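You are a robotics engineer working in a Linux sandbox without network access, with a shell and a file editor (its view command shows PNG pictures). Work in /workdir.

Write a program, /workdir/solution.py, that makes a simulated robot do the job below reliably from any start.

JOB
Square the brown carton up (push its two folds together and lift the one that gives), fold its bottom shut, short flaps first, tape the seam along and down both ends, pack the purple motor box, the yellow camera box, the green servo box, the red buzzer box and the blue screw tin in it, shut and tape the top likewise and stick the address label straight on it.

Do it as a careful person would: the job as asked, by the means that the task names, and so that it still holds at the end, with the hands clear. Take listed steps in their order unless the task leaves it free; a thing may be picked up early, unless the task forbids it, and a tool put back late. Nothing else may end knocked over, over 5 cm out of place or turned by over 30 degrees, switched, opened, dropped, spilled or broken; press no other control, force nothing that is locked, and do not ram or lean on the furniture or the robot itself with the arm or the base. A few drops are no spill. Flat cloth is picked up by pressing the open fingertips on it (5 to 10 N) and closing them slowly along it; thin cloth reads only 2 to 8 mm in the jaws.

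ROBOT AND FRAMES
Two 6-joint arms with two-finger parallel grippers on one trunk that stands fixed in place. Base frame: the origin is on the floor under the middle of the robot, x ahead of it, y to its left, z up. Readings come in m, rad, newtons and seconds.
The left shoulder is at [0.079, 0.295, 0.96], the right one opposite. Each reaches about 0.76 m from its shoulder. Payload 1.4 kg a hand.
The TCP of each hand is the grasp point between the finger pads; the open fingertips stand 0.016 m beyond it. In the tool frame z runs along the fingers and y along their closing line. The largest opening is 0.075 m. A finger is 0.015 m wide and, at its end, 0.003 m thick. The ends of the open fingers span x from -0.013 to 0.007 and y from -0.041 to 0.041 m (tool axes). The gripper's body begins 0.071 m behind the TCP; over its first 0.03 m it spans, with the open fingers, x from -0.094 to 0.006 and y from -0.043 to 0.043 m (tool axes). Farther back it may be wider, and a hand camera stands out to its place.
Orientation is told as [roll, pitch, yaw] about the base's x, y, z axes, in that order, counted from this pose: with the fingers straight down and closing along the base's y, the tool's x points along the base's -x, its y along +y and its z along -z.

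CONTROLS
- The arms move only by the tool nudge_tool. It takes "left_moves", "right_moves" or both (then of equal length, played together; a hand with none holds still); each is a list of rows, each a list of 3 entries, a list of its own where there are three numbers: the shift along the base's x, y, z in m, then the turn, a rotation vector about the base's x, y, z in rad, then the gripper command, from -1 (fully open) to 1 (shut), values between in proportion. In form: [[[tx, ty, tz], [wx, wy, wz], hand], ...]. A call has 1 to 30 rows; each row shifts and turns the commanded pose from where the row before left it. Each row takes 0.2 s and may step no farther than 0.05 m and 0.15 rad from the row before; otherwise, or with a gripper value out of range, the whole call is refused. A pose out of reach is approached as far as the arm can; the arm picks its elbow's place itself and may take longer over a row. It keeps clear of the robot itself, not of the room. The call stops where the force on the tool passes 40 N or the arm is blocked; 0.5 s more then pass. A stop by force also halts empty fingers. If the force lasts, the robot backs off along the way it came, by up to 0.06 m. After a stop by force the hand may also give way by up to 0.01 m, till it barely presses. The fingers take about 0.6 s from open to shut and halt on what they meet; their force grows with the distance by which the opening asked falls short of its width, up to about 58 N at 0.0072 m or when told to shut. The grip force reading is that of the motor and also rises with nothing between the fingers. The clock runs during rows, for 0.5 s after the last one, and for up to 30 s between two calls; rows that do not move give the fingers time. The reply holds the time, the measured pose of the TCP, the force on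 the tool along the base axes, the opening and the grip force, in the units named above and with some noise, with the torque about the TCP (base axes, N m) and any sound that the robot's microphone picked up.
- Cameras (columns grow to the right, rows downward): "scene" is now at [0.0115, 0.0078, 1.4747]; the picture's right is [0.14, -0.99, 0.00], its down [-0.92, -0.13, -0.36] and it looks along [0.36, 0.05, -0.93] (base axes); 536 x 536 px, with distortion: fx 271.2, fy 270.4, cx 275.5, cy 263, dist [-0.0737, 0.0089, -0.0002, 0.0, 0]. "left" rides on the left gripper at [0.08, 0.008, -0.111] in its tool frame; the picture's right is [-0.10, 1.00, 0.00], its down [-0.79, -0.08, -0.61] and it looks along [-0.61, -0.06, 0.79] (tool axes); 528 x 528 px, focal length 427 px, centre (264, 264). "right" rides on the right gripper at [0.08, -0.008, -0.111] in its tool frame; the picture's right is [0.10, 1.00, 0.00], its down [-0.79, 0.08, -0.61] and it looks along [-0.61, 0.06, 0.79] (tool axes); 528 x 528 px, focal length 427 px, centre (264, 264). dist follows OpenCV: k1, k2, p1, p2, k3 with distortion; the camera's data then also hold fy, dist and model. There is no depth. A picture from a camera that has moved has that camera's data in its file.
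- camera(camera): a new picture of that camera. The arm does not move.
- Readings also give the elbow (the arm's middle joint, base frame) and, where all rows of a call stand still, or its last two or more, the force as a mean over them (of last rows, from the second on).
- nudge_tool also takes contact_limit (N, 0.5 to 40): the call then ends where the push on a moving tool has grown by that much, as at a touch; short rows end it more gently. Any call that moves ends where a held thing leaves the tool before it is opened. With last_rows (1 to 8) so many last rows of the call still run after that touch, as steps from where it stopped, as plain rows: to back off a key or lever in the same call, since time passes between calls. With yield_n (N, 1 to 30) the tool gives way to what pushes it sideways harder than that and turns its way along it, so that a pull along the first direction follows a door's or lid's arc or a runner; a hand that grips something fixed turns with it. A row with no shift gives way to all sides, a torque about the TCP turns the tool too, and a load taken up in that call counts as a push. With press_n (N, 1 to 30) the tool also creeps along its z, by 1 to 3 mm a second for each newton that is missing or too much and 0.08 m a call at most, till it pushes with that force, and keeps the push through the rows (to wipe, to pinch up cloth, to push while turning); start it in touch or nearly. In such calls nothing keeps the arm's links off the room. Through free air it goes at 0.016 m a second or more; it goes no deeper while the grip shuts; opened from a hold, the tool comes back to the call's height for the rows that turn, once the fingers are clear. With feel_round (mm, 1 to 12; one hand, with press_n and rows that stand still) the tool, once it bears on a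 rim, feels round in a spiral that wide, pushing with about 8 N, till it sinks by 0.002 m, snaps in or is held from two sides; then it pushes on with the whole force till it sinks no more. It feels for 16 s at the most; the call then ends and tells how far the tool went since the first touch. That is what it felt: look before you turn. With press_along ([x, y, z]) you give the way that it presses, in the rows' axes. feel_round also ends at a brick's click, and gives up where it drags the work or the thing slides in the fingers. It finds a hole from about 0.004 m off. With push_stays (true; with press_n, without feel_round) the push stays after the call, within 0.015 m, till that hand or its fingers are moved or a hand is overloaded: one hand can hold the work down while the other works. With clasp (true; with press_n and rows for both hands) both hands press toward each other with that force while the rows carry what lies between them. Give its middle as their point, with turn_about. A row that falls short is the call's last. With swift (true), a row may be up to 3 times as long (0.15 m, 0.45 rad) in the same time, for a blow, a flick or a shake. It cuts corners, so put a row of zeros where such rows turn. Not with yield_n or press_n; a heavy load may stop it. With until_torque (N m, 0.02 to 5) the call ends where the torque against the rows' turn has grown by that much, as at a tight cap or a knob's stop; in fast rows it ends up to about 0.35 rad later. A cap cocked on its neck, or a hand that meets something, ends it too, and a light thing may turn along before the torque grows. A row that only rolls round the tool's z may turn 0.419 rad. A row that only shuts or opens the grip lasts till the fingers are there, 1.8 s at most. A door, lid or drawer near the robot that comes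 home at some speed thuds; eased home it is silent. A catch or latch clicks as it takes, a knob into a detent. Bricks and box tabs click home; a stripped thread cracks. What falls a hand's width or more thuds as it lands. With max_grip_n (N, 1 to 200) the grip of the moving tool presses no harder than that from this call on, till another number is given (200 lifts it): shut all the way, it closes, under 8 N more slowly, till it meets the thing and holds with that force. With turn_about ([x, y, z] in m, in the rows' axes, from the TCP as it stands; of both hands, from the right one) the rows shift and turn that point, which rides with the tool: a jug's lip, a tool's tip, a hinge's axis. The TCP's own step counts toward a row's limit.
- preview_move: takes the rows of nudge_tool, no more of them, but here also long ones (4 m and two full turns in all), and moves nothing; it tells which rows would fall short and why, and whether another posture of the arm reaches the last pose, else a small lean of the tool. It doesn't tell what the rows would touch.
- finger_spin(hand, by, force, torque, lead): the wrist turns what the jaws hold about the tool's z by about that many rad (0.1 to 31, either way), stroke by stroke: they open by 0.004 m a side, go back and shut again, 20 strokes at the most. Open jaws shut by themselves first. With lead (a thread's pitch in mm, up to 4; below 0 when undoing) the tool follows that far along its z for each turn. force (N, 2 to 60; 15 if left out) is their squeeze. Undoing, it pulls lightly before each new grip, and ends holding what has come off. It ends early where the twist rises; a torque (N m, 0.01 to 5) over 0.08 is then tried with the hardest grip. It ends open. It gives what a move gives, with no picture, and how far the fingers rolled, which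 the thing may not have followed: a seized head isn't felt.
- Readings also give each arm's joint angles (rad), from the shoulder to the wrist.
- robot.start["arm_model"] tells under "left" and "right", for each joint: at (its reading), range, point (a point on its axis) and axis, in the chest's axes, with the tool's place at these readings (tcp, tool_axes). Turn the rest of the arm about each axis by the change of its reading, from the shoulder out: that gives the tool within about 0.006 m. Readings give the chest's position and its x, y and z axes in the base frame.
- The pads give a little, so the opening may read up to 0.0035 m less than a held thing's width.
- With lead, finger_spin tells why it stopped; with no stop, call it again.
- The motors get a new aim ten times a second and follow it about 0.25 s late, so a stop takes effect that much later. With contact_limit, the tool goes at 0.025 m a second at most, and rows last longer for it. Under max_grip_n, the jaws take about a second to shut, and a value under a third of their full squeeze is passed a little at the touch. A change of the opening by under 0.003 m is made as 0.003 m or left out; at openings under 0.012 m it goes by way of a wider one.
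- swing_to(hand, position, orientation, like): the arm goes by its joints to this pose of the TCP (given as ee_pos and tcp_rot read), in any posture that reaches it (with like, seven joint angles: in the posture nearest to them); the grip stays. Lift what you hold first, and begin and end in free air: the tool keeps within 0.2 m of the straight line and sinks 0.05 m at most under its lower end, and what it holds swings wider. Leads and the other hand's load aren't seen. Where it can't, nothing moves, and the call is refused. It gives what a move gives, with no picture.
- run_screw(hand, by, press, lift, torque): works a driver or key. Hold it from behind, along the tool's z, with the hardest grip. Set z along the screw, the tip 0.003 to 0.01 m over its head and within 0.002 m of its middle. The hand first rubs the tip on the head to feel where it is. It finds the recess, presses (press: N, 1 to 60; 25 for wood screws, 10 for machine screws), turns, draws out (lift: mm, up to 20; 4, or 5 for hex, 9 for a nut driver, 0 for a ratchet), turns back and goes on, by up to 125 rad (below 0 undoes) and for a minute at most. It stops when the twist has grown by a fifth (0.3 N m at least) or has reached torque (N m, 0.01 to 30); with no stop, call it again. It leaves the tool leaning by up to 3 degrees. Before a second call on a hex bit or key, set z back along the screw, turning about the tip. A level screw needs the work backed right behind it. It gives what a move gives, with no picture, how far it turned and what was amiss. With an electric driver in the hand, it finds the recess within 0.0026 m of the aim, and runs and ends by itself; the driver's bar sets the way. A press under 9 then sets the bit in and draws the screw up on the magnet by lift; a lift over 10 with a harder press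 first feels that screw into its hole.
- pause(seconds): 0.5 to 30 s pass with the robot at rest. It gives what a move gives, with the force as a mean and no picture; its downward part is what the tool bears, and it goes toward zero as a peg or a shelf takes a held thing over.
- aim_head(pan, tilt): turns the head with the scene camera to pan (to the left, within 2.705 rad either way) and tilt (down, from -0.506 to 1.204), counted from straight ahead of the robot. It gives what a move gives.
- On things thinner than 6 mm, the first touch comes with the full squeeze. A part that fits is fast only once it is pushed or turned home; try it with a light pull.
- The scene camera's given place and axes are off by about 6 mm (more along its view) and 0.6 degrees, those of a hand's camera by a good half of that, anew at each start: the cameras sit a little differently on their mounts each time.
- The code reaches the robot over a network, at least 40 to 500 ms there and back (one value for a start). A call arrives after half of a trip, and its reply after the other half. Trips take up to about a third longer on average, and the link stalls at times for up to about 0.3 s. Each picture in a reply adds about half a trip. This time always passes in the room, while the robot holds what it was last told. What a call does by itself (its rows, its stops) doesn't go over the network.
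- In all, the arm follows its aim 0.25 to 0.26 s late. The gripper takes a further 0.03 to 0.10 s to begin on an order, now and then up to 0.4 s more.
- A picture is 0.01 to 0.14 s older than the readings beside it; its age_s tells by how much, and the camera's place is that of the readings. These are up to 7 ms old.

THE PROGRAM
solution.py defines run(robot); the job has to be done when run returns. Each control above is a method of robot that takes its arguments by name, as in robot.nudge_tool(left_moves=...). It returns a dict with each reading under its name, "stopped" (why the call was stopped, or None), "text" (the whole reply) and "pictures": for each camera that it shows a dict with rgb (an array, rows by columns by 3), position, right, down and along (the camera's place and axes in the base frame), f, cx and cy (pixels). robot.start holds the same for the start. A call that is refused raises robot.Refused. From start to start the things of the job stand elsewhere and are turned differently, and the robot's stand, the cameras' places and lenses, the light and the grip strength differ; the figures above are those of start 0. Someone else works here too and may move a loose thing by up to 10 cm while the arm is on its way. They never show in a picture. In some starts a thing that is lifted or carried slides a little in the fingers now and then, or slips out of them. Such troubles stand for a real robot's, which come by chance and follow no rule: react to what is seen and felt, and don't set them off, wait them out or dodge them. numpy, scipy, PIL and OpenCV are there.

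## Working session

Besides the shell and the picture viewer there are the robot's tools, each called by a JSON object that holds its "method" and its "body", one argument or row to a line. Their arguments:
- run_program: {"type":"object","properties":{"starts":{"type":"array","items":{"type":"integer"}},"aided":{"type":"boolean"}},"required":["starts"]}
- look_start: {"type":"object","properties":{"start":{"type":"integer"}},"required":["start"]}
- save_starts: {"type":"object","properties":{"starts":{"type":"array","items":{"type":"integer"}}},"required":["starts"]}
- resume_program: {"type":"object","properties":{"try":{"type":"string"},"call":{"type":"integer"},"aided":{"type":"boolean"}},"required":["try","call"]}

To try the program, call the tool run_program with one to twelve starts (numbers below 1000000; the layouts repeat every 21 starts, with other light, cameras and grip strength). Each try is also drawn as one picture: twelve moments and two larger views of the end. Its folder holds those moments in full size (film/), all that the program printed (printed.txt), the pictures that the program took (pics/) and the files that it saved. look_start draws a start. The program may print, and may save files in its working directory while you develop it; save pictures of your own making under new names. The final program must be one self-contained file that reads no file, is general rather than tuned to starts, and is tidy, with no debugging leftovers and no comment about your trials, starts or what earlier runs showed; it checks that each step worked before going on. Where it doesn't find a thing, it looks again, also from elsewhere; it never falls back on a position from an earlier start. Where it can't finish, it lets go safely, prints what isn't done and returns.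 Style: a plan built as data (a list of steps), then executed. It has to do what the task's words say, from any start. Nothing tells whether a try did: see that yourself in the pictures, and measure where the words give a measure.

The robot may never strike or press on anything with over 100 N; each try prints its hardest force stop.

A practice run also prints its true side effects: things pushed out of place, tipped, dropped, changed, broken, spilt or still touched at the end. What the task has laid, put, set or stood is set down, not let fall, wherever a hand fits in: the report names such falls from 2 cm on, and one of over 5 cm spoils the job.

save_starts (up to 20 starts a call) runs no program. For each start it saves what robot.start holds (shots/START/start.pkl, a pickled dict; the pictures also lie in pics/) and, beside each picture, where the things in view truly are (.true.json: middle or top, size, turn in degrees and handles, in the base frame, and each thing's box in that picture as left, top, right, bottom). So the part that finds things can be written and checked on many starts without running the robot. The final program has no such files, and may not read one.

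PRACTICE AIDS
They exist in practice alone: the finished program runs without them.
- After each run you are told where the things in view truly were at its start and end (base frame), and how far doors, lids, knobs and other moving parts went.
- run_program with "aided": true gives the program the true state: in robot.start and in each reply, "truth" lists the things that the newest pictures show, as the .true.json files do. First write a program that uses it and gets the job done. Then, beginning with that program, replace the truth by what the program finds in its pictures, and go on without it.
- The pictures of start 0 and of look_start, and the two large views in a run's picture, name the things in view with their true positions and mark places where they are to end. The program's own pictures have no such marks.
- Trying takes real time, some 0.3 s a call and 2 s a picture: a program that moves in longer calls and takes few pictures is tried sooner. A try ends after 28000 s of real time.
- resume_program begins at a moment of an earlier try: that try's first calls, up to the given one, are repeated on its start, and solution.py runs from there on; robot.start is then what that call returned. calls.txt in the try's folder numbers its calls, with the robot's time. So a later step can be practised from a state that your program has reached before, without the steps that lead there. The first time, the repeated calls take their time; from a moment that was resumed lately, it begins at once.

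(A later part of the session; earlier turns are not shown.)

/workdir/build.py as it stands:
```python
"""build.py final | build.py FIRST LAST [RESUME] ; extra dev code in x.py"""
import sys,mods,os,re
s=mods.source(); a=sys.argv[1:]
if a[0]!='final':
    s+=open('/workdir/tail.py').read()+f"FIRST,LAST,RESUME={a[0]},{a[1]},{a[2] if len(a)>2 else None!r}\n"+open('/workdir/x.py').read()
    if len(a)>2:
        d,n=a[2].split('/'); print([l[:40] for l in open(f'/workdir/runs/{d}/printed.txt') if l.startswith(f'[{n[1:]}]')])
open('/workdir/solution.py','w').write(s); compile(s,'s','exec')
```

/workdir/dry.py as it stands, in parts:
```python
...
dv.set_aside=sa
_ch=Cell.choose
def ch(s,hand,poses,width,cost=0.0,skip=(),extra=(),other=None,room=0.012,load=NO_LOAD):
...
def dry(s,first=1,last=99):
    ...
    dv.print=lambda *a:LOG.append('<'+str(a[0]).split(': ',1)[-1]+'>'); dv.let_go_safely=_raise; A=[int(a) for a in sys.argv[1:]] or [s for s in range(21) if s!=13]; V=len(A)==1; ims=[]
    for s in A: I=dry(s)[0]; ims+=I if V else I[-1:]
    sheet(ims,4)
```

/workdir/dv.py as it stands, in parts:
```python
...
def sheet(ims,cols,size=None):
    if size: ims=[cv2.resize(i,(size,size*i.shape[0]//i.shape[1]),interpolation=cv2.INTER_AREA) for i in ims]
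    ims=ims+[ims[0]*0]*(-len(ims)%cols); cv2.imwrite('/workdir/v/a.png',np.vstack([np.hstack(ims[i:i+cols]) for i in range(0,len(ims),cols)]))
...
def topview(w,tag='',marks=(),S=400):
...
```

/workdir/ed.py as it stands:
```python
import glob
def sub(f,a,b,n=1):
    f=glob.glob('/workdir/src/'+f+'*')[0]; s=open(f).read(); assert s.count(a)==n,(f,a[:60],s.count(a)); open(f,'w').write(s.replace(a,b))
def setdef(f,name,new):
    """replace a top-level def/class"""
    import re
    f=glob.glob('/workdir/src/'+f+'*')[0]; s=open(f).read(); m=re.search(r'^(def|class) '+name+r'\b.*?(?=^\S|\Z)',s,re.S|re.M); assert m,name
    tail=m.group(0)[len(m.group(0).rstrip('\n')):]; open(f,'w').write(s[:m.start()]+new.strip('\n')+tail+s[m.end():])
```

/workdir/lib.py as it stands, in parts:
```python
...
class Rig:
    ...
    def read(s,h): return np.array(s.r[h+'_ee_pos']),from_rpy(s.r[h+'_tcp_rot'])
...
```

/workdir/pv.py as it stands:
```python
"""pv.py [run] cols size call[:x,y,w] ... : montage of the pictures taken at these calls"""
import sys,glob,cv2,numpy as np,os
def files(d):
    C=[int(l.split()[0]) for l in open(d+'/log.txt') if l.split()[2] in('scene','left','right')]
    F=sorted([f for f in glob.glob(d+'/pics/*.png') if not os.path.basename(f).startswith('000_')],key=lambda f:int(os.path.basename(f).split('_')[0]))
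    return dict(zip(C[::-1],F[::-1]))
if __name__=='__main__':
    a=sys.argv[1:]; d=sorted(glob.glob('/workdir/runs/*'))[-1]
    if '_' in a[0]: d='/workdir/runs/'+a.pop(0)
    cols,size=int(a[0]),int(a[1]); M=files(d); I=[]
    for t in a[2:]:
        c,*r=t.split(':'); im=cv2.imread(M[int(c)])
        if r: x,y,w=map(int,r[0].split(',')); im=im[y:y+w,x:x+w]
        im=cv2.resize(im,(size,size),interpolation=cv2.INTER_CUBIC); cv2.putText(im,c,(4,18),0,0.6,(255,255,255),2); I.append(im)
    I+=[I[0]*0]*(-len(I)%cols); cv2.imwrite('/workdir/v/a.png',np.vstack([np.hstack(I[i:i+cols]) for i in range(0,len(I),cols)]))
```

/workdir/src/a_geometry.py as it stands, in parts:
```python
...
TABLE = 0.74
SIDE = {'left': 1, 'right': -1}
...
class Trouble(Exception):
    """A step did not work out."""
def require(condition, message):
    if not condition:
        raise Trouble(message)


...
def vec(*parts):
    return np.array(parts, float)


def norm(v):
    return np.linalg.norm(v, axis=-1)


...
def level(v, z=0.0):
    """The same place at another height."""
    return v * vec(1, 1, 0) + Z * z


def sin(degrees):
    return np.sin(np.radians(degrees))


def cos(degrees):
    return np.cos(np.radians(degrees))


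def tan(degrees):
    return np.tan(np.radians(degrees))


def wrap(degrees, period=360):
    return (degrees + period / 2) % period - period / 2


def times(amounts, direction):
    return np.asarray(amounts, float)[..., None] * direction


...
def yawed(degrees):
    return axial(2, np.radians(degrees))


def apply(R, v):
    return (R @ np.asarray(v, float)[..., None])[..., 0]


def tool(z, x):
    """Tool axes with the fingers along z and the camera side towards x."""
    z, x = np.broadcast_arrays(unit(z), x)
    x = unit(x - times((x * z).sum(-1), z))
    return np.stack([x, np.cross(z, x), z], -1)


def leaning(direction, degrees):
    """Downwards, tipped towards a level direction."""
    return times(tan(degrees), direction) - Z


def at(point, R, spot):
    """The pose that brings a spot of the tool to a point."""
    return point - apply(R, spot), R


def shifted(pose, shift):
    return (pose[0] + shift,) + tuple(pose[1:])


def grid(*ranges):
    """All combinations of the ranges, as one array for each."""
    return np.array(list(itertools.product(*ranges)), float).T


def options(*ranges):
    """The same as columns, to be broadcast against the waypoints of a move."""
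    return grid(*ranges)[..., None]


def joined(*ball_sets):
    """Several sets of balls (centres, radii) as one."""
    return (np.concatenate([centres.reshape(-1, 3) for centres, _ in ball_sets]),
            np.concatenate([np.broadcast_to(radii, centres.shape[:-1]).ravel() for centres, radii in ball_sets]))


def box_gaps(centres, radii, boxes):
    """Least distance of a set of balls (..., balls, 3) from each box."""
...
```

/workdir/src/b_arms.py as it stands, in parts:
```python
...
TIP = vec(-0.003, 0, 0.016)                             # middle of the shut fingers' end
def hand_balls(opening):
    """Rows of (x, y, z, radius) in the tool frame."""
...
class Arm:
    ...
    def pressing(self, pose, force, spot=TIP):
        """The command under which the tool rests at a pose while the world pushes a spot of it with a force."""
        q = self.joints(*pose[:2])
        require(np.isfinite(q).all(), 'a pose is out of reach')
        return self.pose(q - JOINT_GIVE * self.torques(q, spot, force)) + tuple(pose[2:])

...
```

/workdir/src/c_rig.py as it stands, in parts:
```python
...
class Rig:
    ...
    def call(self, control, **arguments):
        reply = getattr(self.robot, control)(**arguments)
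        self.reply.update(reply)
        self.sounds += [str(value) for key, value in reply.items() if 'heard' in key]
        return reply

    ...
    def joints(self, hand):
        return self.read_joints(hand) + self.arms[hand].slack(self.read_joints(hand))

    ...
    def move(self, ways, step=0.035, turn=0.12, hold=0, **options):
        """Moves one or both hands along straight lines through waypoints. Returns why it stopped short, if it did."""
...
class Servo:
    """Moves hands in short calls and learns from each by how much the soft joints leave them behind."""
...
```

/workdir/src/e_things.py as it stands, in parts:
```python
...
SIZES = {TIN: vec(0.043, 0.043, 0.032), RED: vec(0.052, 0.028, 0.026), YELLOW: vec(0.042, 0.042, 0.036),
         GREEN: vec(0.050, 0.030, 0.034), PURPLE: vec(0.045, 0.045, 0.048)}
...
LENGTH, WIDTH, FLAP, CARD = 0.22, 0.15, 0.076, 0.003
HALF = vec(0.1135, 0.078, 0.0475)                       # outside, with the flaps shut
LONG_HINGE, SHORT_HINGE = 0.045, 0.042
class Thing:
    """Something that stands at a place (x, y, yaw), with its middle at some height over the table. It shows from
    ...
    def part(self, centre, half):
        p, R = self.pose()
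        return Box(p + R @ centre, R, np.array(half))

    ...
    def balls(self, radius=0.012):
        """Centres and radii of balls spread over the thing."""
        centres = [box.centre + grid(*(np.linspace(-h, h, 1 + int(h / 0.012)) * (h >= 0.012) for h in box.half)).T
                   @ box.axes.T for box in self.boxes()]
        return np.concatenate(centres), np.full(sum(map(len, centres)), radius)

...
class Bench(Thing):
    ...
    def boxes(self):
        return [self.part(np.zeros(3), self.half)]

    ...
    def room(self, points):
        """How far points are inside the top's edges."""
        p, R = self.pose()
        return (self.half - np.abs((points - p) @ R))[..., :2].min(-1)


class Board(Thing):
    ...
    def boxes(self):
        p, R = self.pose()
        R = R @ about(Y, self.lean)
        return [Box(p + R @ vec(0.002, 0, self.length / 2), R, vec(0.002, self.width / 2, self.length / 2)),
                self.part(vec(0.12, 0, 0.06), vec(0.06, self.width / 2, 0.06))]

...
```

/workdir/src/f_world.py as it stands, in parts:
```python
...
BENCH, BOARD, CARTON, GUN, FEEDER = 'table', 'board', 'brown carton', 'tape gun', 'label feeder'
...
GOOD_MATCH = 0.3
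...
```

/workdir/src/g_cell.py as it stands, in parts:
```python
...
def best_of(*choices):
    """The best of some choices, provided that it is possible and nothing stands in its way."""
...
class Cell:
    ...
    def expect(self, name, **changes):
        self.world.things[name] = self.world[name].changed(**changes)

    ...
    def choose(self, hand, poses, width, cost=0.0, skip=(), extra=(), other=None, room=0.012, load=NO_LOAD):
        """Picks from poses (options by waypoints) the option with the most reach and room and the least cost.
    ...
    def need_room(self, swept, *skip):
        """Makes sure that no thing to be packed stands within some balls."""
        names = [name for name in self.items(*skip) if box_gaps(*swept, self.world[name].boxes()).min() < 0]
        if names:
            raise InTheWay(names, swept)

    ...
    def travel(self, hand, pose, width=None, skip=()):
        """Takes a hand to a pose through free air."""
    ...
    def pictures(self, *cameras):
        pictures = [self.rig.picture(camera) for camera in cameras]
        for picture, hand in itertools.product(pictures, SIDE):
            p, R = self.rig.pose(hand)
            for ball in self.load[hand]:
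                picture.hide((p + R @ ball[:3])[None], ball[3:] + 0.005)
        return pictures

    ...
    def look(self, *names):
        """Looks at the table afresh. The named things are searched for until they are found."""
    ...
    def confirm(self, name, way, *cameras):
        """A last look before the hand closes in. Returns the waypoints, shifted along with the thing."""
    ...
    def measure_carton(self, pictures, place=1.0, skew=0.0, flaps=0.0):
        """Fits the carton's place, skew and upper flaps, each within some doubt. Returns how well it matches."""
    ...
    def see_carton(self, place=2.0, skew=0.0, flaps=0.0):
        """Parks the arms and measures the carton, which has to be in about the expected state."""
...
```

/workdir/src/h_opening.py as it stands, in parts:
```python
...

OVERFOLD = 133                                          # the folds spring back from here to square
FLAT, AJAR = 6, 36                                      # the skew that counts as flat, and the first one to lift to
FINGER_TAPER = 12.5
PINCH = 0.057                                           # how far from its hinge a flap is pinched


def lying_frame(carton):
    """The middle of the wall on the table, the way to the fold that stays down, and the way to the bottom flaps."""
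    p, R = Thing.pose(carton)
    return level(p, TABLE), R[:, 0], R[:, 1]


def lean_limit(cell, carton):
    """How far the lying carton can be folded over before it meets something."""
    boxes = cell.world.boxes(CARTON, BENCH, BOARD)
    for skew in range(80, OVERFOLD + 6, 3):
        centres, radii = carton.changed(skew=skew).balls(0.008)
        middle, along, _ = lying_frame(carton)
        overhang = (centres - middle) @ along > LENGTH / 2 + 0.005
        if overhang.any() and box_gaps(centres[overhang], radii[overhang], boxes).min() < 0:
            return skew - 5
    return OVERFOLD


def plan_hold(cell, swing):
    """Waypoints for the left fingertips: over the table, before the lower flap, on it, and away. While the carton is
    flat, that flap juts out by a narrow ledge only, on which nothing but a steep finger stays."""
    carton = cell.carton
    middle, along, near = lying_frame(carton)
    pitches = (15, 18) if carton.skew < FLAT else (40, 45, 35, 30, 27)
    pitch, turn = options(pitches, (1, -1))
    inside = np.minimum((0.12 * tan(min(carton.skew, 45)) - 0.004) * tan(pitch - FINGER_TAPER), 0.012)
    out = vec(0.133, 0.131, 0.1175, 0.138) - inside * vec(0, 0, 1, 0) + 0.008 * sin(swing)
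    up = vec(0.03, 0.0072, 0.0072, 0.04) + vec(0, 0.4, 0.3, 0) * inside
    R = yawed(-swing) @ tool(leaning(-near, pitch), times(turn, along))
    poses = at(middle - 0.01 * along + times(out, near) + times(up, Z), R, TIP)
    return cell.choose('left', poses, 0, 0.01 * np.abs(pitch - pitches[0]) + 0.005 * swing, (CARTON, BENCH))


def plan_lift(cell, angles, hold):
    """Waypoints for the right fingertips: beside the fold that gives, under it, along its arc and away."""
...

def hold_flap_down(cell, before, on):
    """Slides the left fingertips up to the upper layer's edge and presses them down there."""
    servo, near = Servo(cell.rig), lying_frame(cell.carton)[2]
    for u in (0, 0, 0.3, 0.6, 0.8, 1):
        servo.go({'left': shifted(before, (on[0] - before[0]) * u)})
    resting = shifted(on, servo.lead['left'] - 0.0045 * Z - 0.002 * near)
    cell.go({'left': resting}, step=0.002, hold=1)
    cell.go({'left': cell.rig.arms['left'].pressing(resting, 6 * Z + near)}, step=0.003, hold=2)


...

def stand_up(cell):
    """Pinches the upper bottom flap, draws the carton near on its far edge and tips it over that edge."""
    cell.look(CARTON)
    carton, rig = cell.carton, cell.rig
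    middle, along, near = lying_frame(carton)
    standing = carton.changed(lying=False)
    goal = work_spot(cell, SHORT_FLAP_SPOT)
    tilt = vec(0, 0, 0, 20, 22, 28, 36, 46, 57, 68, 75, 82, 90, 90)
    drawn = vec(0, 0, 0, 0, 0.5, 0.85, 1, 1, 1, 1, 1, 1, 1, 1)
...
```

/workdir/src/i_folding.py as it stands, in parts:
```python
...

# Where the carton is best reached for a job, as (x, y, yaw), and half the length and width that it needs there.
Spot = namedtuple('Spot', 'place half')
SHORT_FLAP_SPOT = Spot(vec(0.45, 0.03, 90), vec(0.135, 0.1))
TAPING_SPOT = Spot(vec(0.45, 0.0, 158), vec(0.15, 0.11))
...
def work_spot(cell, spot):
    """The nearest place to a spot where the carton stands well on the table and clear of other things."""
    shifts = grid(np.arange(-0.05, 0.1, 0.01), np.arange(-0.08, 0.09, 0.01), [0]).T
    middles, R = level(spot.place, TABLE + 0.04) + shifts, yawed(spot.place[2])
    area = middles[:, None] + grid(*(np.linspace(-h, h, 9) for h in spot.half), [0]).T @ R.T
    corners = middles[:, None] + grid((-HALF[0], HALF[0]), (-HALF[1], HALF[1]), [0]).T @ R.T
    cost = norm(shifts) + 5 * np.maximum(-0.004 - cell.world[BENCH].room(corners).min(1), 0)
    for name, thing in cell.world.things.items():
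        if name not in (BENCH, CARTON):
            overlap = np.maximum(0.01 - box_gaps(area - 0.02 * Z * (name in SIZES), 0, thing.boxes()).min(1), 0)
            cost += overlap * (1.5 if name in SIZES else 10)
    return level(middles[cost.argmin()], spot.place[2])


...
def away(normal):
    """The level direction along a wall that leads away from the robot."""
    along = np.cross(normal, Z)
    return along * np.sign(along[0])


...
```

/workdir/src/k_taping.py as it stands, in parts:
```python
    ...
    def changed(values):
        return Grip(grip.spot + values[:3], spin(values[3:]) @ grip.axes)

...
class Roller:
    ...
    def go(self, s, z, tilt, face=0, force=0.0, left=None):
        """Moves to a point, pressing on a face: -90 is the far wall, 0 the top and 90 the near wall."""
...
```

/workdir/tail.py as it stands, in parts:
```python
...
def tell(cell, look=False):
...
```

{"method": "resume_program", "body": {
  "try": "087_start1",
  "call": 46,
  "aided": true
}}

```text
start 1: the program ran to its end; ended at 513 s after 188 calls; force stops 0; side effects: none; picture: runs/089_start1/film.png
truly, at the start (base frame, m): brown carton middle [0.515, 0.135, 0.742], turned -90.0 degrees; purple motor box middle [0.43, 0.392, 0.764], turned 102.0 degrees; brown carton inside top [0.475, 0.135, 0.818], turned -90.0 degrees; yellow camera box middle [0.485, -0.185, 0.758], turned -88.0 degrees; green servo box middle [0.415, -0.188, 0.757], turned -86.0 degrees; red buzzer box middle [0.46, 0.448, 0.753], turned 3.0 degrees; blue screw tin middle [0.606, -0.158, 0.756], turned -83.0 degrees; address label middle [0.545, 0.345, 0.815], turned -90.0 degrees; red tape gun middle [0.564, -0.301, 0.769], turned 2.0 degrees; label feeder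 middle [0.571, 0.345, 0.777], turned -90.0 degrees; brown carton left bottom flap middle [0.435, 0.17, 0.748], turned to 0.0 degrees (shut 90.0, open 0.0)
truly, at the end (base frame, m): brown carton middle [0.536, 0.049, 0.742], turned -86.0 degrees; purple motor box middle [0.43, 0.392, 0.764], turned 102.0 degrees; brown carton inside top [0.496, 0.046, 0.818], turned -86.0 degrees; yellow camera box middle [0.485, -0.185, 0.758], turned -88.0 degrees; green servo box middle [0.415, -0.188, 0.757], turned -86.0 degrees; red buzzer box middle [0.46, 0.448, 0.753], turned 3.0 degrees; blue screw tin middle [0.56, -0.195, 0.756], turned -84.0 degrees; address label middle [0.545, 0.346, 0.815], turned -90.0 degrees; label feeder middle [0.571, 0.346, 0.777], turned -90.0 degrees; red tape gun middle [0.564, -0.301, 0.769], turned 2.0 degrees; brown carton right bottom flap middle [0.468, -0.127, 0.787], turned to -0.1 degrees (shut 90.0, open 0.0)
truly, parts that move: brown carton left bottom flap turns from 90 (shut) to 0 (open) degrees: 0 at the start, -0.6 to 0.9 on the way, -0.5 at the end; brown carton front bottom flap turns from 90 (shut) to 0 (open) degrees: 0 at the start, -1.4 to 1.5 on the way, -0 at the end; brown carton left wall turns from 90 (shut) to 0 (open) degrees: 2 at the start, 2 to 106.8 on the way, 37.3 at the end; brown carton right wall turns from 90 (shut) to 0 (open) degrees: 2 at the start, 2 to 106.8 on the way, 45.8 at the end; brown carton right top flap turns from 90 (shut) to 0 (open) degrees: -0 at the start, -0 to 0.1 on the way, 0.1 at the end; brown carton back wall turns from 90 (shut) to 0 (open) degrees: 178 at the start, 73.2 to 178 on the way, 142.7 at the end; brown carton right bottom flap turns from 90 (shut) to 0 (open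) degrees: -0 at the start, -11 to -0 on the way, -0.1 at the end; brown carton back top flap turns from 90 (shut) to 0 (open) degrees: 0 at the start, 0 to 0.2 on the way, 0.2 at the end
   see 48 mine 0.514,0.140,91 sk3 fl[0 0 0 0] | true [0.515, 0.135] 90 LW2
   see 74 mine 0.515,0.169,95 sk2 fl[0 0 0 0] | true [0.516, 0.164] 94 LW2
   see 100 mine 0.515,0.178,93 sk5 fl[0 0 0 0] | true [0.518, 0.174] 92 LW4 LB-1 FB1
   see 125 mine 0.515,0.180,92 sk6 fl[0 0 0 0] | true [0.519, 0.175] 91 LW5
   see 154 mine 0.521,0.176,91 sk33 fl[0 0 0 0] | true [0.521, 0.17] 90 LT1 LW33
   see 181 mine 0.520,0.176,91 sk36 fl[0 0 0 0] | true [0.521, 0.17] 90 LT1 LW36
   see 185 mine 0.523,0.142,93 sk28 fl[0 0 0 0] | true [0.523, 0.137] 93 LW27
   see 214 mine 0.523,0.143,93 sk46 fl[0 0 0 0] | true [0.523, 0.138] 93 LT1 LW46
   T 216 the carton does not stay square ['square_up:1494']
square the carton up: the carton does not stay square
   see 222 mine 0.528,0.109,95 sk39 fl[0 0 0 0] | true [0.527, 0.104] 94 LW38
   see 226 mine 0.536,0.054,95 sk38 fl[0 0 0 0] | true [0.536, 0.049] 94 
   T 226 no pose of the hand has the reach and the room ['square_up:1493', 'lift_fold:1436']
square the carton up: no pose of the hand has the reach and the room
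   see 232 mine 0.537,0.054,95 sk38 fl[0 0 0 0] | true [0.536, 0.049] 94 
   T 232 no pose of the hand has the reach and the room ['square_up:1493', 'lift_fold:1436']
square the carton up: no pose of the hand has the reach and the room
[1] c234 513s cpu9 square the carton up: mine 0.537,0.054,95 sk38 fl[0 0 0 0] | true [0.536, 0.049] 94 
FAILED no pose of the hand has the reach and the room
```

```bash
cd /workdir; grep -v " scene \|park" runs/089_start1/log.txt | awk '$1>=53 && $1<=150' | sed 's/lift_fold:[0-9]*\///; s/square_up:[0-9]*\///; s/hold_flap_down/h/; s/ o0.0//; s/lift_fold/l/' | cut -c1-60 | awk '{printf "%s | ", $0; if (NR%3==0) print ""}'; python pv.py 4 400 $(grep "hold_flap_down" runs/089_start1/log.txt | grep " left " | awk '{print $1":180,130,200"}' | head -4)
```

```text
53 132 3 h:2551/hold_flap_down:1426 lF[0 0 2] 379.3,129.3,8. | 54 134 1 h:2551/hold_flap_down:1426 lF[-3  2  2] 382.5,129.2 | 55 135 1 h:2551/hold_flap_down:1426 lF[-4  3  2] 389.4,129.0 | 
56 136 1 h:2551/hold_flap_down:1426 lF[-3  2  2] 392.0,129.0 | 57 137 1 h:2551/hold_flap_down:1426 lF[-4  2  1] 395.8,129.4 | 58 138 1 h:2551/hold_flap_down:1426 lF[-4  2  1] 397.4,128.8 | 
59 140 4 h:2551/hold_flap_down:1428 lF[-4  2  2] 397.6,131.0 | 60 141 4 h:2551/hold_flap_down:1429 lF[ 1 -3  5] 397.0,130.9 | 61 0 left h:2551    | 
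62 143 4 l:1444 rF[ 0 -1  2] 546.0,-138.2,16.8   | 63 145 6 touch:1203 rF[-3 -2  2] 545.5,-137.0,2.2 stopped in | 64 148 6 l:1447 rF[ -6 -12  12] 545.7,-115.9,1.2   | 
65 149 2 l:1451 rF[-2 -2  0] 550.6,-108.7,15.5   | 66 150 3 l:1451 rF[ 3 -1 -4] 553.0,-100.4,41.0   | 67 152 3 l:1451 rF[ 8 -2 -3] 550.0,-89.0,67.6   | 
68 153 2 l:1451 rF[ 4 -4 -3] 547.7,-79.7,84.6   | 69 166 pause l:1453    | 70 169 13 l:1458 rF[ 5  1 -2] 533.6,-143.6,41.2   | 
71 171 5 l:1459 lF[ 3 -2 -2] 378.4,129.2,41.0   | 75 184 16 travel:1192 rF[-8 -1  2] 508.8,-109.0,45.0   | 76 188 15 travel:1192 lF[-1  1  2] 381.1,148.7,33.1   | 
78 0 left confirm:1271    | 79 191 3 h:2551/hold_flap_down:1426 lF[-1 -2  2] 383.2,149.4 | 80 192 1 h:2551/hold_flap_down:1426 lF[-3  2  1] 384.6,148.5 | 
81 193 1 h:2551/hold_flap_down:1426 lF[-4  1  3] 390.5,147.4 | 82 194 1 h:2551/hold_flap_down:1426 lF[-3  2  2] 395.2,146.8 | 83 195 1 h:2551/hold_flap_down:1426 lF[-3  1  2] 396.3,148.7 | 
84 196 1 h:2551/hold_flap_down:1426 lF[-4  2  2] 399.3,149.0 | 85 198 4 h:2551/hold_flap_down:1428 lF[-3  1  2] 398.0,151.2 | 86 200 4 h:2551/hold_flap_down:1429 lF[-3  2  4] 397.9,150.8 | 
87 0 left h:2551    | 88 202 4 l:1444 rF[0 0 2] 509.3,-108.8,16.0   | 89 204 6 touch:1203 rF[ 3  0 -3] 509.1,-107.9,4.0 stopped in | 
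90 206 5 l:1447 rF[-5 -5  2] 505.1,-84.2,6.0   | 91 207 2 l:1451 rF[ 7  1 -4] 504.5,-84.1,16.9   | 92 208 3 l:1451 rF[ 3 -2 -7] 505.5,-81.3,33.1   | 
93 210 3 l:1451 rF[ 0 -9 -9] 504.9,-75.6,53.8   | 94 211 2 l:1451 rF[  0 -12  -8] 504.1,-71.2,67.3   | 95 224 pause l:1453    | 
96 227 12 l:1458 rF[ 1  1 -3] 511.2,-119.1,45.9   | 97 229 5 l:1459 lF[ 1  1 -3] 380.0,150.7,43.0   | 101 242 16 travel:1192 rF[-6 -1  2] 498.6,-100.4,48.7   | 
102 246 16 travel:1192 lF[0 0 2] 380.9,166.1,35.1   | 104 0 left confirm:1271    | 105 249 3 h:2551/hold_flap_down:1426 lF[-2  1  2] 385.1,169. | 
106 250 1 h:2551/hold_flap_down:1426 lF[-3  2  3] 385.9,165. | 107 251 1 h:2551/hold_flap_down:1426 lF[-2  2  2] 391.6,163. | 108 252 1 h:2551/hold_flap_down:1426 lF[-4  2  2] 396.1,162. | 
109 254 1 h:2551/hold_flap_down:1426 lF[-4  2  1] 398.4,163. | 110 255 1 h:2551/hold_flap_down:1426 lF[-5  1  2] 401.2,164. | 111 256 4 h:2551/hold_flap_down:1428 lF[-3  2  3] 400.7,165. | 
112 258 4 h:2551/hold_flap_down:1429 lF[-2  1  5] 400.1,164. | 113 0 left h:2551    | 114 260 4 l:1444 rF[0 0 3] 499.9,-99.9,19.0   | 
115 262 6 touch:1203 rF[ 7  0 -2] 499.4,-99.5,4.3 stopped in | 116 264 6 l:1447 rF[ -4 -10   3] 495.6,-80.2,0.5   | 117 266 2 l:1451 rF[ 6 -6 -2] 495.5,-79.5,15.8   | 
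118 267 4 l:1451 rF[ -1 -12  -7] 495.1,-73.3,42.9   | 119 269 3 l:1451 rF[ -1 -17  -9] 495.1,-69.1,62.2   | 120 282 pause l:1453    | 
121 285 11 l:1458 rF[ 0  1 -2] 502.4,-117.4,40.4   | 122 286 5 l:1459 lF[ 0  0 -3] 381.9,168.8,45.0   | 126 300 16 travel:1192 rF[-7 -1  1] 508.9,-97.9,47.8   | 
127 304 16 travel:1192 lF[-1  0  2] 381.1,172.8,36.6   | 129 0 left confirm:1271    | 130 307 3 h:2551/hold_flap_down:1426 lF[-2  0  3] 386.4,176. | 
131 308 2 h:2551/hold_flap_down:1426 lF[-1  2  3] 387.0,170. | 132 309 1 h:2551/hold_flap_down:1426 lF[-2  1  3] 392.3,166. | 133 310 1 h:2551/hold_flap_down:1426 lF[-2  2  4] 397.7,169. | 
134 311 1 h:2551/hold_flap_down:1426 lF[-3  1  3] 401.7,168. | 135 312 1 h:2551/hold_flap_down:1426 lF[-3  1  3] 405.9,166. | 136 314 4 h:2551/hold_flap_down:1428 lF[-2  2  3] 405.8,169. | 
137 316 7 h:2551/hold_flap_down:1429 lF[0 1 2] 405.4,168.2,2 | 138 0 left h:2551    | 139 319 4 l:1444 rF[-1 -1  2] 509.5,-95.4,19.6   | 
140 320 3 l:1449 rF[-7 -2  2] 508.7,-92.5,2.8   | 141 322 3 l:1451 rF[-6 -9  4] 508.5,-77.0,-0.5   | 142 323 3 l:1451 rF[ 3 -8 -2] 509.1,-75.8,10.1   | 
143 325 4 l:1451 rF[  0 -13   0] 507.5,-65.3,50.7   | 144 326 3 l:1451 rF[ 0 -4 -1] 507.6,-39.8,82.4   | 145 328 2 l:1451 rF[-1 -1 -3] 508.0,-21.6,101.0   | 
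146 329 2 l:1451 rF[ 0 -2 -3] 509.1,-3.0,118.2   | 147 330 3 l:1451 rF[-4 -3 -1] 507.0,19.3,131.0   | 148 332 3 l:1451 rF[-9 -5 -1] 505.9,43.9,141.5   | 
149 333 3 l:1451 rF[-9 -9  1] 503.8,67.1,139.8   | 150 338 17 l:1458 rF[ 1 -1 -3] 512.6,-107.5,87.7   | 
```

View /workdir/v/a.png

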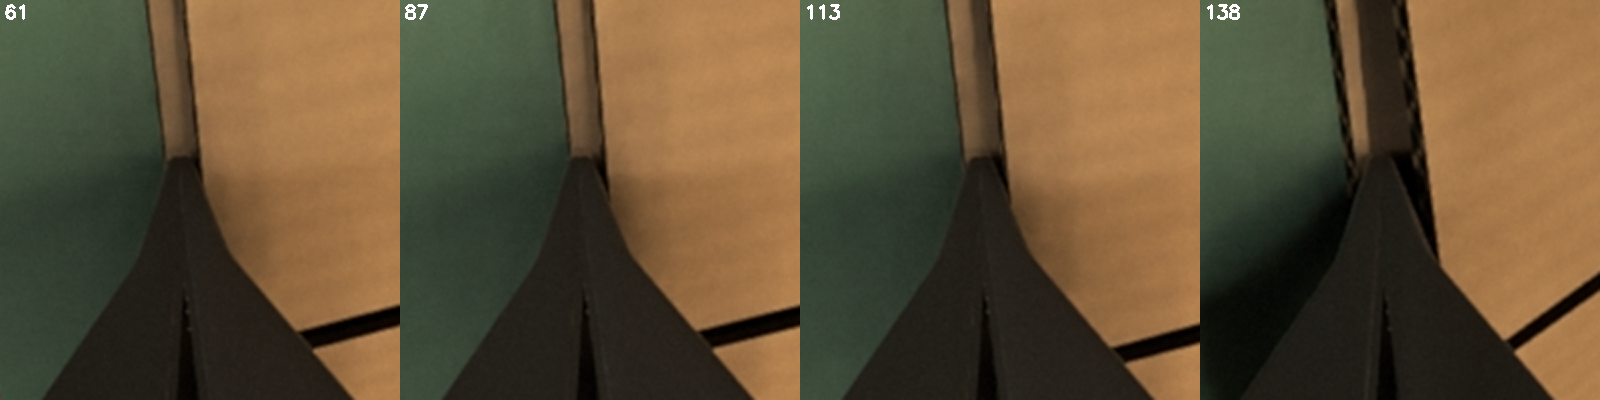

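```bash
cd /workdir
python - <<'E'
from ed import *
s=open('src/h_opening.py').read()
a=s.index('OVERFOLD = 133'); b=s.index('def stand_up')
new='''OVERFOLD = 133                                          # the folds spring back from here to square
FLAT = 6                                                # up to this skew the carton counts as flat
PINCH = 0.057                                           # how far from its hinge a flap is pinched


def lying_frame(carton):
    """The middle of the wall on the table, the way to the fold that stays down, and the way to the bottom flaps."""
    p, R = Thing.pose(carton)
    return level(p, TABLE), R[:, 0], R[:, 1]


def lean_limit(cell):
    """How far the lying carton can be folded over before it meets something."""
    boxes, (middle, along, _) = cell.world.boxes(CARTON, BENCH, BOARD), lying_frame(cell.carton)
    for skew in range(80, OVERFOLD + 6, 3):
        centres, radii = cell.carton.changed(skew=skew).balls(0.01)
        overhang = (centres - middle) @ along > LENGTH / 2 + 0.005
        if overhang.any() and box_gaps(centres[overhang], radii[overhang], boxes).min() < 0:
            return skew - 5
    return OVERFOLD


def plan_hold(cell, swing):
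    """Waypoints for the left fingertips: over the table, before the lower flap, at the upper layer's edge, down on
    the lower flap, and away. While the carton is flat, that flap juts out by a narrow ledge only."""
    middle, along, near = lying_frame(cell.carton)
    pitch, turn = options((32, 36, 40, 28), (1, -1))
    inside = np.minimum((0.12 * tan(min(cell.carton.skew, 45)) - 0.004) * tan(pitch - 12), 0.01)
    out = vec(0.133, 0.131, 0.119, 0.113, 0.136) - inside * vec(0, 0, 1, 1, 0) + 0.008 * sin(swing)
    up = vec(0.03, 0.0085, 0.0085, 0.0025, 0.04) + inside * vec(0, 0.4, 0.3, 0, 0)
    R = yawed(-swing) @ tool(leaning(-near, pitch), times(turn, along))
    poses = at(middle - 0.015 * along + times(out, near) + times(up, Z), R, TIP)
    return cell.choose('left', poses, 0, 0.005 * (np.abs(pitch - 32) + swing), (CARTON, BENCH))


def plan_lift(cell, angles, hold):
    """Waypoints for the right fingertips: over the table, beside the fold that gives, and along its arc."""
    (middle, along, near), arm = lying_frame(cell.carton), cell.rig.arms['left']
    lean, pitch, aside, turn = options((30, 38, 45), range(0, 50, 12), (-0.015, 0, 0.015, 0.03), (1, -1))
    a = np.r_[angles[0], angles[0], angles]
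    reach = np.r_[0.166, 0.162, np.interp(angles, (0, 20, 100, OVERFOLD), (0.14, 0.136, 0.136, 0.13))]
    points = (middle - along * LENGTH / 2 + times(aside, near) - times(reach * cos(a), along)
              + times(0.003 + reach * sin(a) + 0.012 * (np.arange(len(a)) == 0), Z))
    lean = np.minimum(lean + a, np.interp(a, (110, OVERFOLD), (45, 34)))
    R = tool(leaning(along, lean) - times(tan(pitch), near), times(turn, near))
    cost = 0.004 * pitch - 0.006 * lean[:, 2:3] - 2 * aside
    return cell.choose('right', at(points, R, TIP), 0, cost, (CARTON, BENCH),
                       other=arm.balls(arm.joints(*hold.way[3]), hand_balls(0)))


def plan_opening(cell):
    """The angles to lift the fold through and the choices for both hands; None if the carton has to be moved first."""
    skew, limit = cell.carton.skew, lean_limit(cell)
    holds = [hold for swing in (0, 20, 40) if (hold := plan_hold(cell, swing)).way]
    for last in [OVERFOLD] * (limit == OVERFOLD) + [min(limit, 110)] * int(skew < 30):
        angles = np.linspace(max(skew - 25, 0), last, 2 + int((last - skew) / 11))
        pairs = [(hold, lift) for hold in holds if (lift := plan_lift(cell, angles, hold)).way]
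        if pairs:
            return angles, *map(best_of, max(pairs, key=lambda pair: pair[0].score + pair[1].score))
    return None


def hold_flap_down(cell, before, edge, down):
    servo, near = Servo(cell.rig), lying_frame(cell.carton)[2]
    for u in (0, 0, 0.4, 0.7, 1):
        servo.go({'left': shifted(before, (edge[0] - before[0]) * u)})
    down = shifted(down, servo.lead['left'])
    cell.go({'left': down}, step=0.002, hold=1)
    cell.go({'left': cell.rig.arms['left'].pressing(down, 9 * Z + near)}, step=0.003, hold=2)


def lift_fold(cell, angles, hold, lift):
    """The left hand holds the lower flap down while the right one pushes the fold that gives up and over."""
    rig, first = cell.rig, cell.carton.skew
    cell.travel('right', shifted(lift.way[0], 0.03 * Z), 0)
    cell.travel('left', hold.way[0], 0)
    way = cell.confirm(CARTON, hold.way + lift.way, 'scene', 'left')
    held, (over, beside), arc = way[:5], way[5:7], way[7:]
    hold_flap_down(cell, *held[1:4])
    servo, done = Servo(rig, 0.015), 0
    try:
        servo.go({'right': over})
        servo.go({'right': shifted(beside, -0.002 * Z)})
        for done, (angle, pose) in enumerate(zip(angles, arc)):
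            if angle < 65:
                cell.go({'right': shifted(pose, servo.lead['right'] - 0.002 * Z * (angle == 0))}, step=0.008)
            else:
                servo.go({'right': pose}, step=0.012)
            if first < FLAT and done == 3:
                cell.expect(CARTON, skew=angle)
                if cell.measure_carton(cell.pictures('scene', 'left'), 1, 7) < GOOD_MATCH or cell.carton.skew < 15:
                    cell.expect(CARTON, skew=first)
                    raise Trouble('the carton does not open')
        rig.call('pause', seconds=12)
        cell.expect(CARTON, skew=np.interp(angles[-1], (100, OVERFOLD), (50, 90)))
    finally:
        back = [pose for angle, pose in zip(angles[:done + 1], arc) if angle > cell.carton.skew - 28][::-1]
        off = shifted(back[-1], -0.018 * lying_frame(cell.carton)[1])
        rig.move({'right': back + [off, shifted(off, -0.05 * off[1][:, 2])]}, 0.02)
        rig.move({'left': [held[2], held[1], held[4]]}, 0.015)


def pushed(place, skew, spots, normals, travels):
    """Where a lying carton gets when spots on its rim (in its own frame) are pushed inwards."""
    centre = -X * WIDTH / 2 * cos(skew)
    turn = np.degrees(np.cross(spots - centre, normals)[..., 2] * travels / 0.1 ** 2)
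    shift = times(travels * np.sinc(turn / 360), apply(yawed(turn / 2), normals)) + centre - yawed(turn) @ centre
    return place + apply(yawed(place[..., 2]), shift) + times(turn, Z)


def push_carton(cell):
    """Pushes the lying carton by its rim, at table height, to where it is nearer to its best place."""
    carton, world, goal = cell.carton, cell.world, work_spot(cell, OPENING_SPOT)
    ends = np.arange(-0.24 if carton.skew < FLAT else -0.1, 0.101, 0.02)
    rim = [(vec(LENGTH / 2 + 0.002, y, 0), -X) for y in np.arange(-0.1, 0.101, 0.02)]
    rim += [(vec(x, side * (LONG_HINGE + FLAP - 0.001), 0), -side * Y) for x in ends for side in (1, -1)]
    spots, normals = (np.array(part)[:, None] for part in zip(*rim))
    travels = np.arange(0, 0.125, 0.012) * np.minimum(1, 0.07 / np.abs(np.cross(spots, normals)[..., 2] + 1e-9))
    places = pushed(carton.place, carton.skew, spots, normals, travels)

    def distance(place):
        return norm(place[..., :2] - goal[:2]) + 0.003 * np.abs(wrap(place[..., 2] - goal[2]))

    then = pushed(places[:, :, None, None], carton.skew, spots, normals, travels)
    cost = 0.6 * distance(places) + 0.4 * distance(then).min((2, 3))
    body = carton.changed(place=np.zeros(3)).balls(0.005)[0][::3]
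    bodies = level(places)[:, :, None] + body @ np.swapaxes(yawed(places[..., 2]), -1, -2)
    tips = level(places, TABLE + 0.001) + apply(yawed(places[..., 2]), spots - 0.003 * normals)
    cost += 9 * np.maximum.accumulate((world[BENCH].room(tips) < 0.002) | (world[BENCH].room(bodies.mean(2)) < 0.07), 1)
    for name in set(world.things) - {BENCH, CARTON}:
        gap = box_gaps(bodies, 0.005, world[name].boxes()).min(-1)
        cost += (0.03 if name in SIZES else 9) * np.maximum.accumulate(gap < np.minimum(gap[:, :1] - 0.001, 0.004), 1)
    lean, pitch, turn = options((0, 8, 16, 24), range(-45, 46, 15), (1, -1))
    for index in np.argsort(cost[:, 1:], axis=None)[:80]:
        i, count = index // (len(travels[0]) - 1), index % (len(travels[0]) - 1) + 2
        require(cost[i, count - 1] < cost[i, 0], 'the carton cannot be pushed to a better place')
        stops, along = np.r_[0, 0, :count, count - 1, count - 1], np.cross(Z, normals[i, 0])
        R = yawed(places[i, stops, 2])
        back, up = np.r_[0.011, 0.009, [0] * count, 0.012, 0.014], np.r_[0.035, [0] * (count + 2), 0.035]
        p, R = at(tips[i, stops] - times(back, R @ normals[i, 0]) + times(up + 0.008 * np.abs(sin(pitch)), Z),
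                  R @ tool(leaning(normals[i, 0], lean) + times(tan(pitch), along), times(turn, along)), TIP)
        fingers = hand_balls(0)
        fouls = box_gaps(p[:, 1, None] + fingers[:, :3] @ np.swapaxes(R[:, 1], 1, 2), fingers[:, 3], carton.boxes())
        penalty = 0.004 * (np.abs(pitch) + np.abs(lean - 8)) + np.where(fouls.min(1) > 0.003, 0, np.inf)[:, None]
        choices = [cell.choose(hand, (p, R), 0, penalty, (CARTON, BENCH), [world[BENCH].part(-0.008 * Z, Bench.half)])
                   for hand in SIDE]
        if any(choice.way for choice in choices):
            break
    cell.need_room(joined(*(carton.changed(place=place).balls(0.008) for place in places[i, :count])))
    choice, servo = best_of(*choices), Servo(cell.rig)
    cell.travel(choice.hand, choice.way[0], 0)
    for pose in cell.confirm(CARTON, choice.way, 'scene'):
        servo.go({choice.hand: pose}, step=0.012)
    cell.expect(CARTON, place=places[i, count - 1])


def square_up(cell):
    cell.look(CARTON)
    for _ in range(12):
        if cell.see_carton(skew=8).skew > 83:
            return
        if plan := plan_opening(cell):
            lift_fold(cell, *plan)
        else:
            push_carton(cell)
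    raise Trouble('the carton does not stay square')


'''
open('src/h_opening.py','w').write(s[:a]+new+s[b:])
sub('i','''# Where the carton is best reached for a job, as (x, y, yaw), and half the length and width that it needs there.
Spot = namedtuple('Spot', 'place half')
''','''# Where the carton is best reached for a job, as (x, y, yaw), half the length and width that it needs there, and the
# part of that which has to be on the table.
Spot = namedtuple('Spot', 'place half foot', defaults=[HALF[:2]])
OPENING_SPOT = Spot(vec(0.47, 0.05, 90), vec(0.19, 0.125), vec(0.11, 0.14))
''')
sub('i','grid((-HALF[0], HALF[0]), (-HALF[1], HALF[1]), [0])','grid(*((-h, h) for h in spot.foot), [0])')
s=open('dry.py').read()
s=s.replace("_ch=Cell.choose","""_pc=dv.push_carton
def pc(c): _pc(c); LOG.append('push %.2f,%.2f,%.0f'%tuple(c.carton.place)); PICS.append(topview(c.world,'push'))
dv.push_carton=pc; PICS=[]
_ch=Cell.choose""").replace("for s in A: I=dry(s)[0]; ims+=I if V else I[-1:]","for s in A: I=dry(s,1,int(os.environ.get('LAST',99)))[0]; ims+=PICS*V+I if V else I[-1:]")
open('dry.py','w').write(s)
E
LAST=2 python dry.py $(seq 0 20) | cut -c1-260
```

```text
0 197s/6s [1] push 0.48,0.05,88 [2] aside yellow 0.13
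1 169s/3s [1] push 0.52,0.06,90
2 168s/4s [1] push 0.48,0.05,91
3 104s/2s [1] aside yellow 0.13, push 0.53,0.04,93, <the carton cannot be pushed to a better place> FAIL @square_up:1524/pc:48/push_carton:1495/require:33
4 165s/4s [1] push 0.45,0.05,90
5 190s/4s [1] aside blue 0.06, push 0.53,0.08,90
6 169s/4s [1] push 0.51,0.04,92
7 175s/4s [1] push 0.52,0.03,85
8 189s/5s [1] aside yellow 0.07, push 0.47,-0.03,90
9 55s/1s [1] <DRY out of reach right> LOW -9.00 FAIL @square_up:1522/lift_fold:1458/move:487/call:402
10 81s/2s [1] push 0.50,-0.01,93, <the carton cannot be pushed to a better place> FAIL @square_up:1524/pc:48/push_carton:1495/require:33
11 96s/2s 
12 201s/5s [1] aside purple 0.06, push 0.50,0.02,95, push 0.51,0.01,90
13 207s/7s [1] aside yellow 0.03, aside purple 0.04, push 0.44,0.06,154, aside blue 0.07, aside yellow 0.20, push 0.54,0.03,106, aside blue 0.02, push 0.57,0.04,96, aside blue 0.02, push 0.57,0.03,91, <the carton cannot be pushed to a better place> FAIL @squar
14 192s/4s [1] aside purple 0.17, push 0.52,0.10,91
15 188s/5s [1] aside yellow 0.08, push 0.45,0.04,89
16 184s/5s [1] aside blue 0.15, push 0.49,0.05,91
17 103s/2s [1] aside yellow 0.08, push 0.50,0.04,92, <the carton cannot be pushed to a better place> FAIL @square_up:1524/pc:48/push_carton:1495/require:33
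18 166s/5s [1] push 0.46,0.03,90
19 215s/6s [1] push 0.47,0.03,93, aside yellow 0.15, push 0.47,-0.03,93
20 189s/5s [1] aside yellow 0.06, push 0.52,0.03,90
```

```bash
cd /workdir; cat > t41.py <<'E'
from dry import *
import dry as D
dv.print=lambda *a:None; dv.let_go_safely=D._raise; I=[]
for s in (3,10,17,13,9):
    ims,c=dry(s,1,1); I+=ims; lim=lean_limit(c); sk=c.carton.skew
    for sw in (0,20,40):
        h=plan_hold(c,sw); 
        if not h.way: print('  hold',D.WHY); continue
        l=plan_lift(c,np.linspace(sk-25,133,9),h); print('  ',s,lim,round(sk),sw,work_spot(c,OPENING_SPOT),l.score,D.WHY if not l.way else '')
sheet(I,5)
E
python t41.py | cut -c1-200
```

```text
3 104s/2s [1] aside yellow 0.13, push 0.53,0.04,93 FAIL @square_up:1524/pc:48/push_carton:1495/require:33
   3 132 62 0 [ 0.48  0.04 90.  ] 0.18009032177446216 
   3 132 62 20 [ 0.48  0.04 90.  ] 0.44200000000000006 
   3 132 62 40 [ 0.48  0.04 90.  ] 0.510068168108331 
10 81s/2s [1] push 0.50,-0.01,93 FAIL @square_up:1524/pc:48/push_carton:1495/require:33
   10 132 50 0 [ 0.47 -0.01 90.  ] 0.33323633523986684 
   10 132 50 20 [ 0.47 -0.01 90.  ] 0.44200000000000006 
   10 132 50 40 [ 0.47 -0.01 90.  ] 0.514990454075416 
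17 103s/2s [1] aside yellow 0.08, push 0.50,0.04,92 FAIL @square_up:1524/pc:48/push_carton:1495/require:33
   17 132 62 0 [ 0.49  0.04 90.  ] 0.52 
   17 132 62 20 [ 0.49  0.04 90.  ] 0.55 
   17 132 62 40 [ 0.49  0.04 90.  ] 0.5800000000000001 
13 207s/7s [1] aside yellow 0.03, aside purple 0.04, push 0.44,0.06,154, aside blue 0.07, aside yellow 0.20, push 0.54,0.03,106, aside blue 0.02, push 0.57,0.04,96, aside blue 0.02, push 0.57,0.03,91 
   13 133 2 0 [ 0.47  0.04 90.  ] -inf right m0.87@4/11 q[-0.08  0.88  1.69 -0.22  0.91  0.47] n42/120 gap -0.037 tape gun@1
   13 133 2 20 [ 0.47  0.04 90.  ] -inf right m0.87@4/11 q[-0.08  0.88  1.69 -0.22  0.91  0.47] n42/120 gap -0.036 arm@10
   13 133 2 40 [ 0.47  0.04 90.  ] -inf right m0.87@4/11 q[-0.08  0.88  1.69 -0.22  0.91  0.47] n42/120 gap -0.023 arm@10
9 55s/1s [1]  LOW -9.00 FAIL @square_up:1522/lift_fold:1458/move:487/call:402
   9 114 62 0 [ 0.47  0.1  90.  ] -inf right m0.87@0/11 q[0.31 0.8  1.49 0.07 0.9  0.46] n33/120 gap -0.015 arm@9
   9 114 62 20 [ 0.47  0.1  90.  ] -inf right m0.87@0/11 q[0.31 0.8  1.49 0.07 0.9  0.46] n33/120 gap -0.009 arm@10
   9 114 62 40 [ 0.47  0.1  90.  ] 0.1756875597575155 
```

View /workdir/v/a.png

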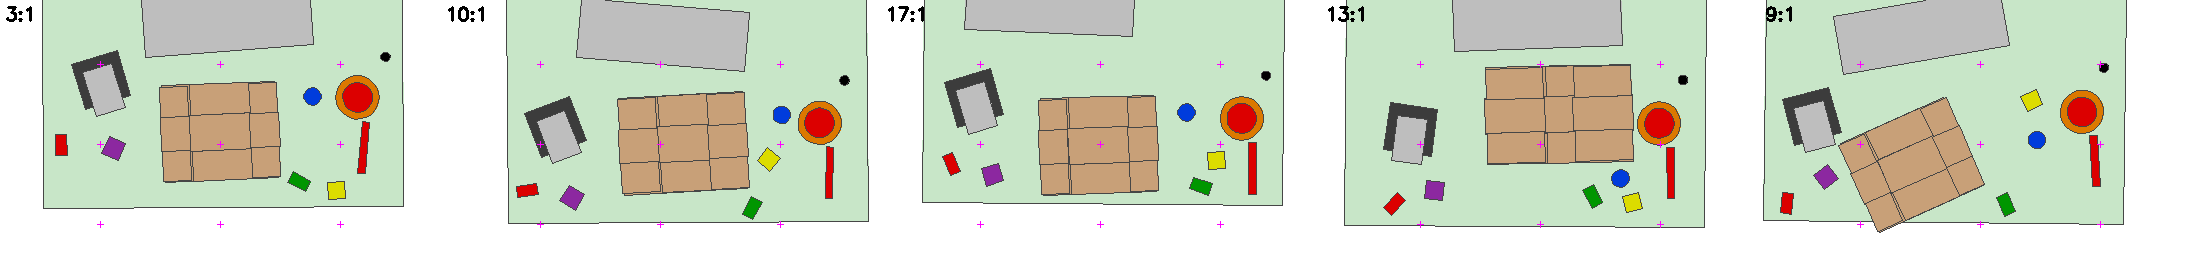

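```bash
cd /workdir; python - <<'E'
from ed import *
sub('h','''        off = shifted(back[-1], -0.018 * lying_frame(cell.carton)[1])
        rig.move({'right': back + [off, shifted(off, -0.05 * off[1][:, 2])]}, 0.02)
''','''        rig.move({'right': back + [shifted(back[-1], -0.06 * back[-1][1][:, 2])]}, 0.02)
''')
sub('h','range(80, OVERFOLD + 6, 3)','range(80, OVERFOLD + 3, 3)')
sub('h','''    carton, world, goal = cell.carton, cell.world, work_spot(cell, OPENING_SPOT)
''','''    carton, world = cell.carton, cell.world
    goal = work_spot(cell, OPENING_SPOT) + 0.07 * Y * (carton.skew < 30)
''')
sub('i','vec(0.19, 0.125), vec(0.11, 0.14)','vec(0.21, 0.125), vec(0.11, 0.14)')
E
LAST=2 python dry.py 3 9 10 13 17 19 | cut -c1-360; cat > x.py <<'E'
_sc=Cell.see_carton
def _see(s,*a,**k):
    r=_sc(s,*a,**k); print('   see',s.rig.robot.n,tell(s)); return r
Cell.see_carton=_see
E
python build.py 1 4 087_start1/s0
```

```text
3 189s/4s [1] aside yellow 0.13, push 0.53,0.02,90
9 55s/1s [1] <DRY out of reach right> LOW -9.00 FAIL @square_up:1522/lift_fold:1457/move:487/call:402
10 169s/5s [1] push 0.50,-0.03,93
13 378s/11s [1] aside purple 0.08, push 0.46,0.13,151, push 0.47,0.12,151, push 0.47,0.11,153, aside yellow 0.11, push_carton:l m0.04, push 0.46,0.10,141, aside blue 0.07, push 0.53,0.08,107, aside yellow 0.03, aside blue 0.05, push 0.57,0.08,90, push 0.57,0.04,90
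17 189s/5s [1] aside yellow 0.08, push 0.50,0.02,89
19 214s/6s [1] push 0.47,0.03,93, aside yellow 0.15, push 0.47,-0.03,93
['[0] c46 119s cpu14 find the things and c']
```

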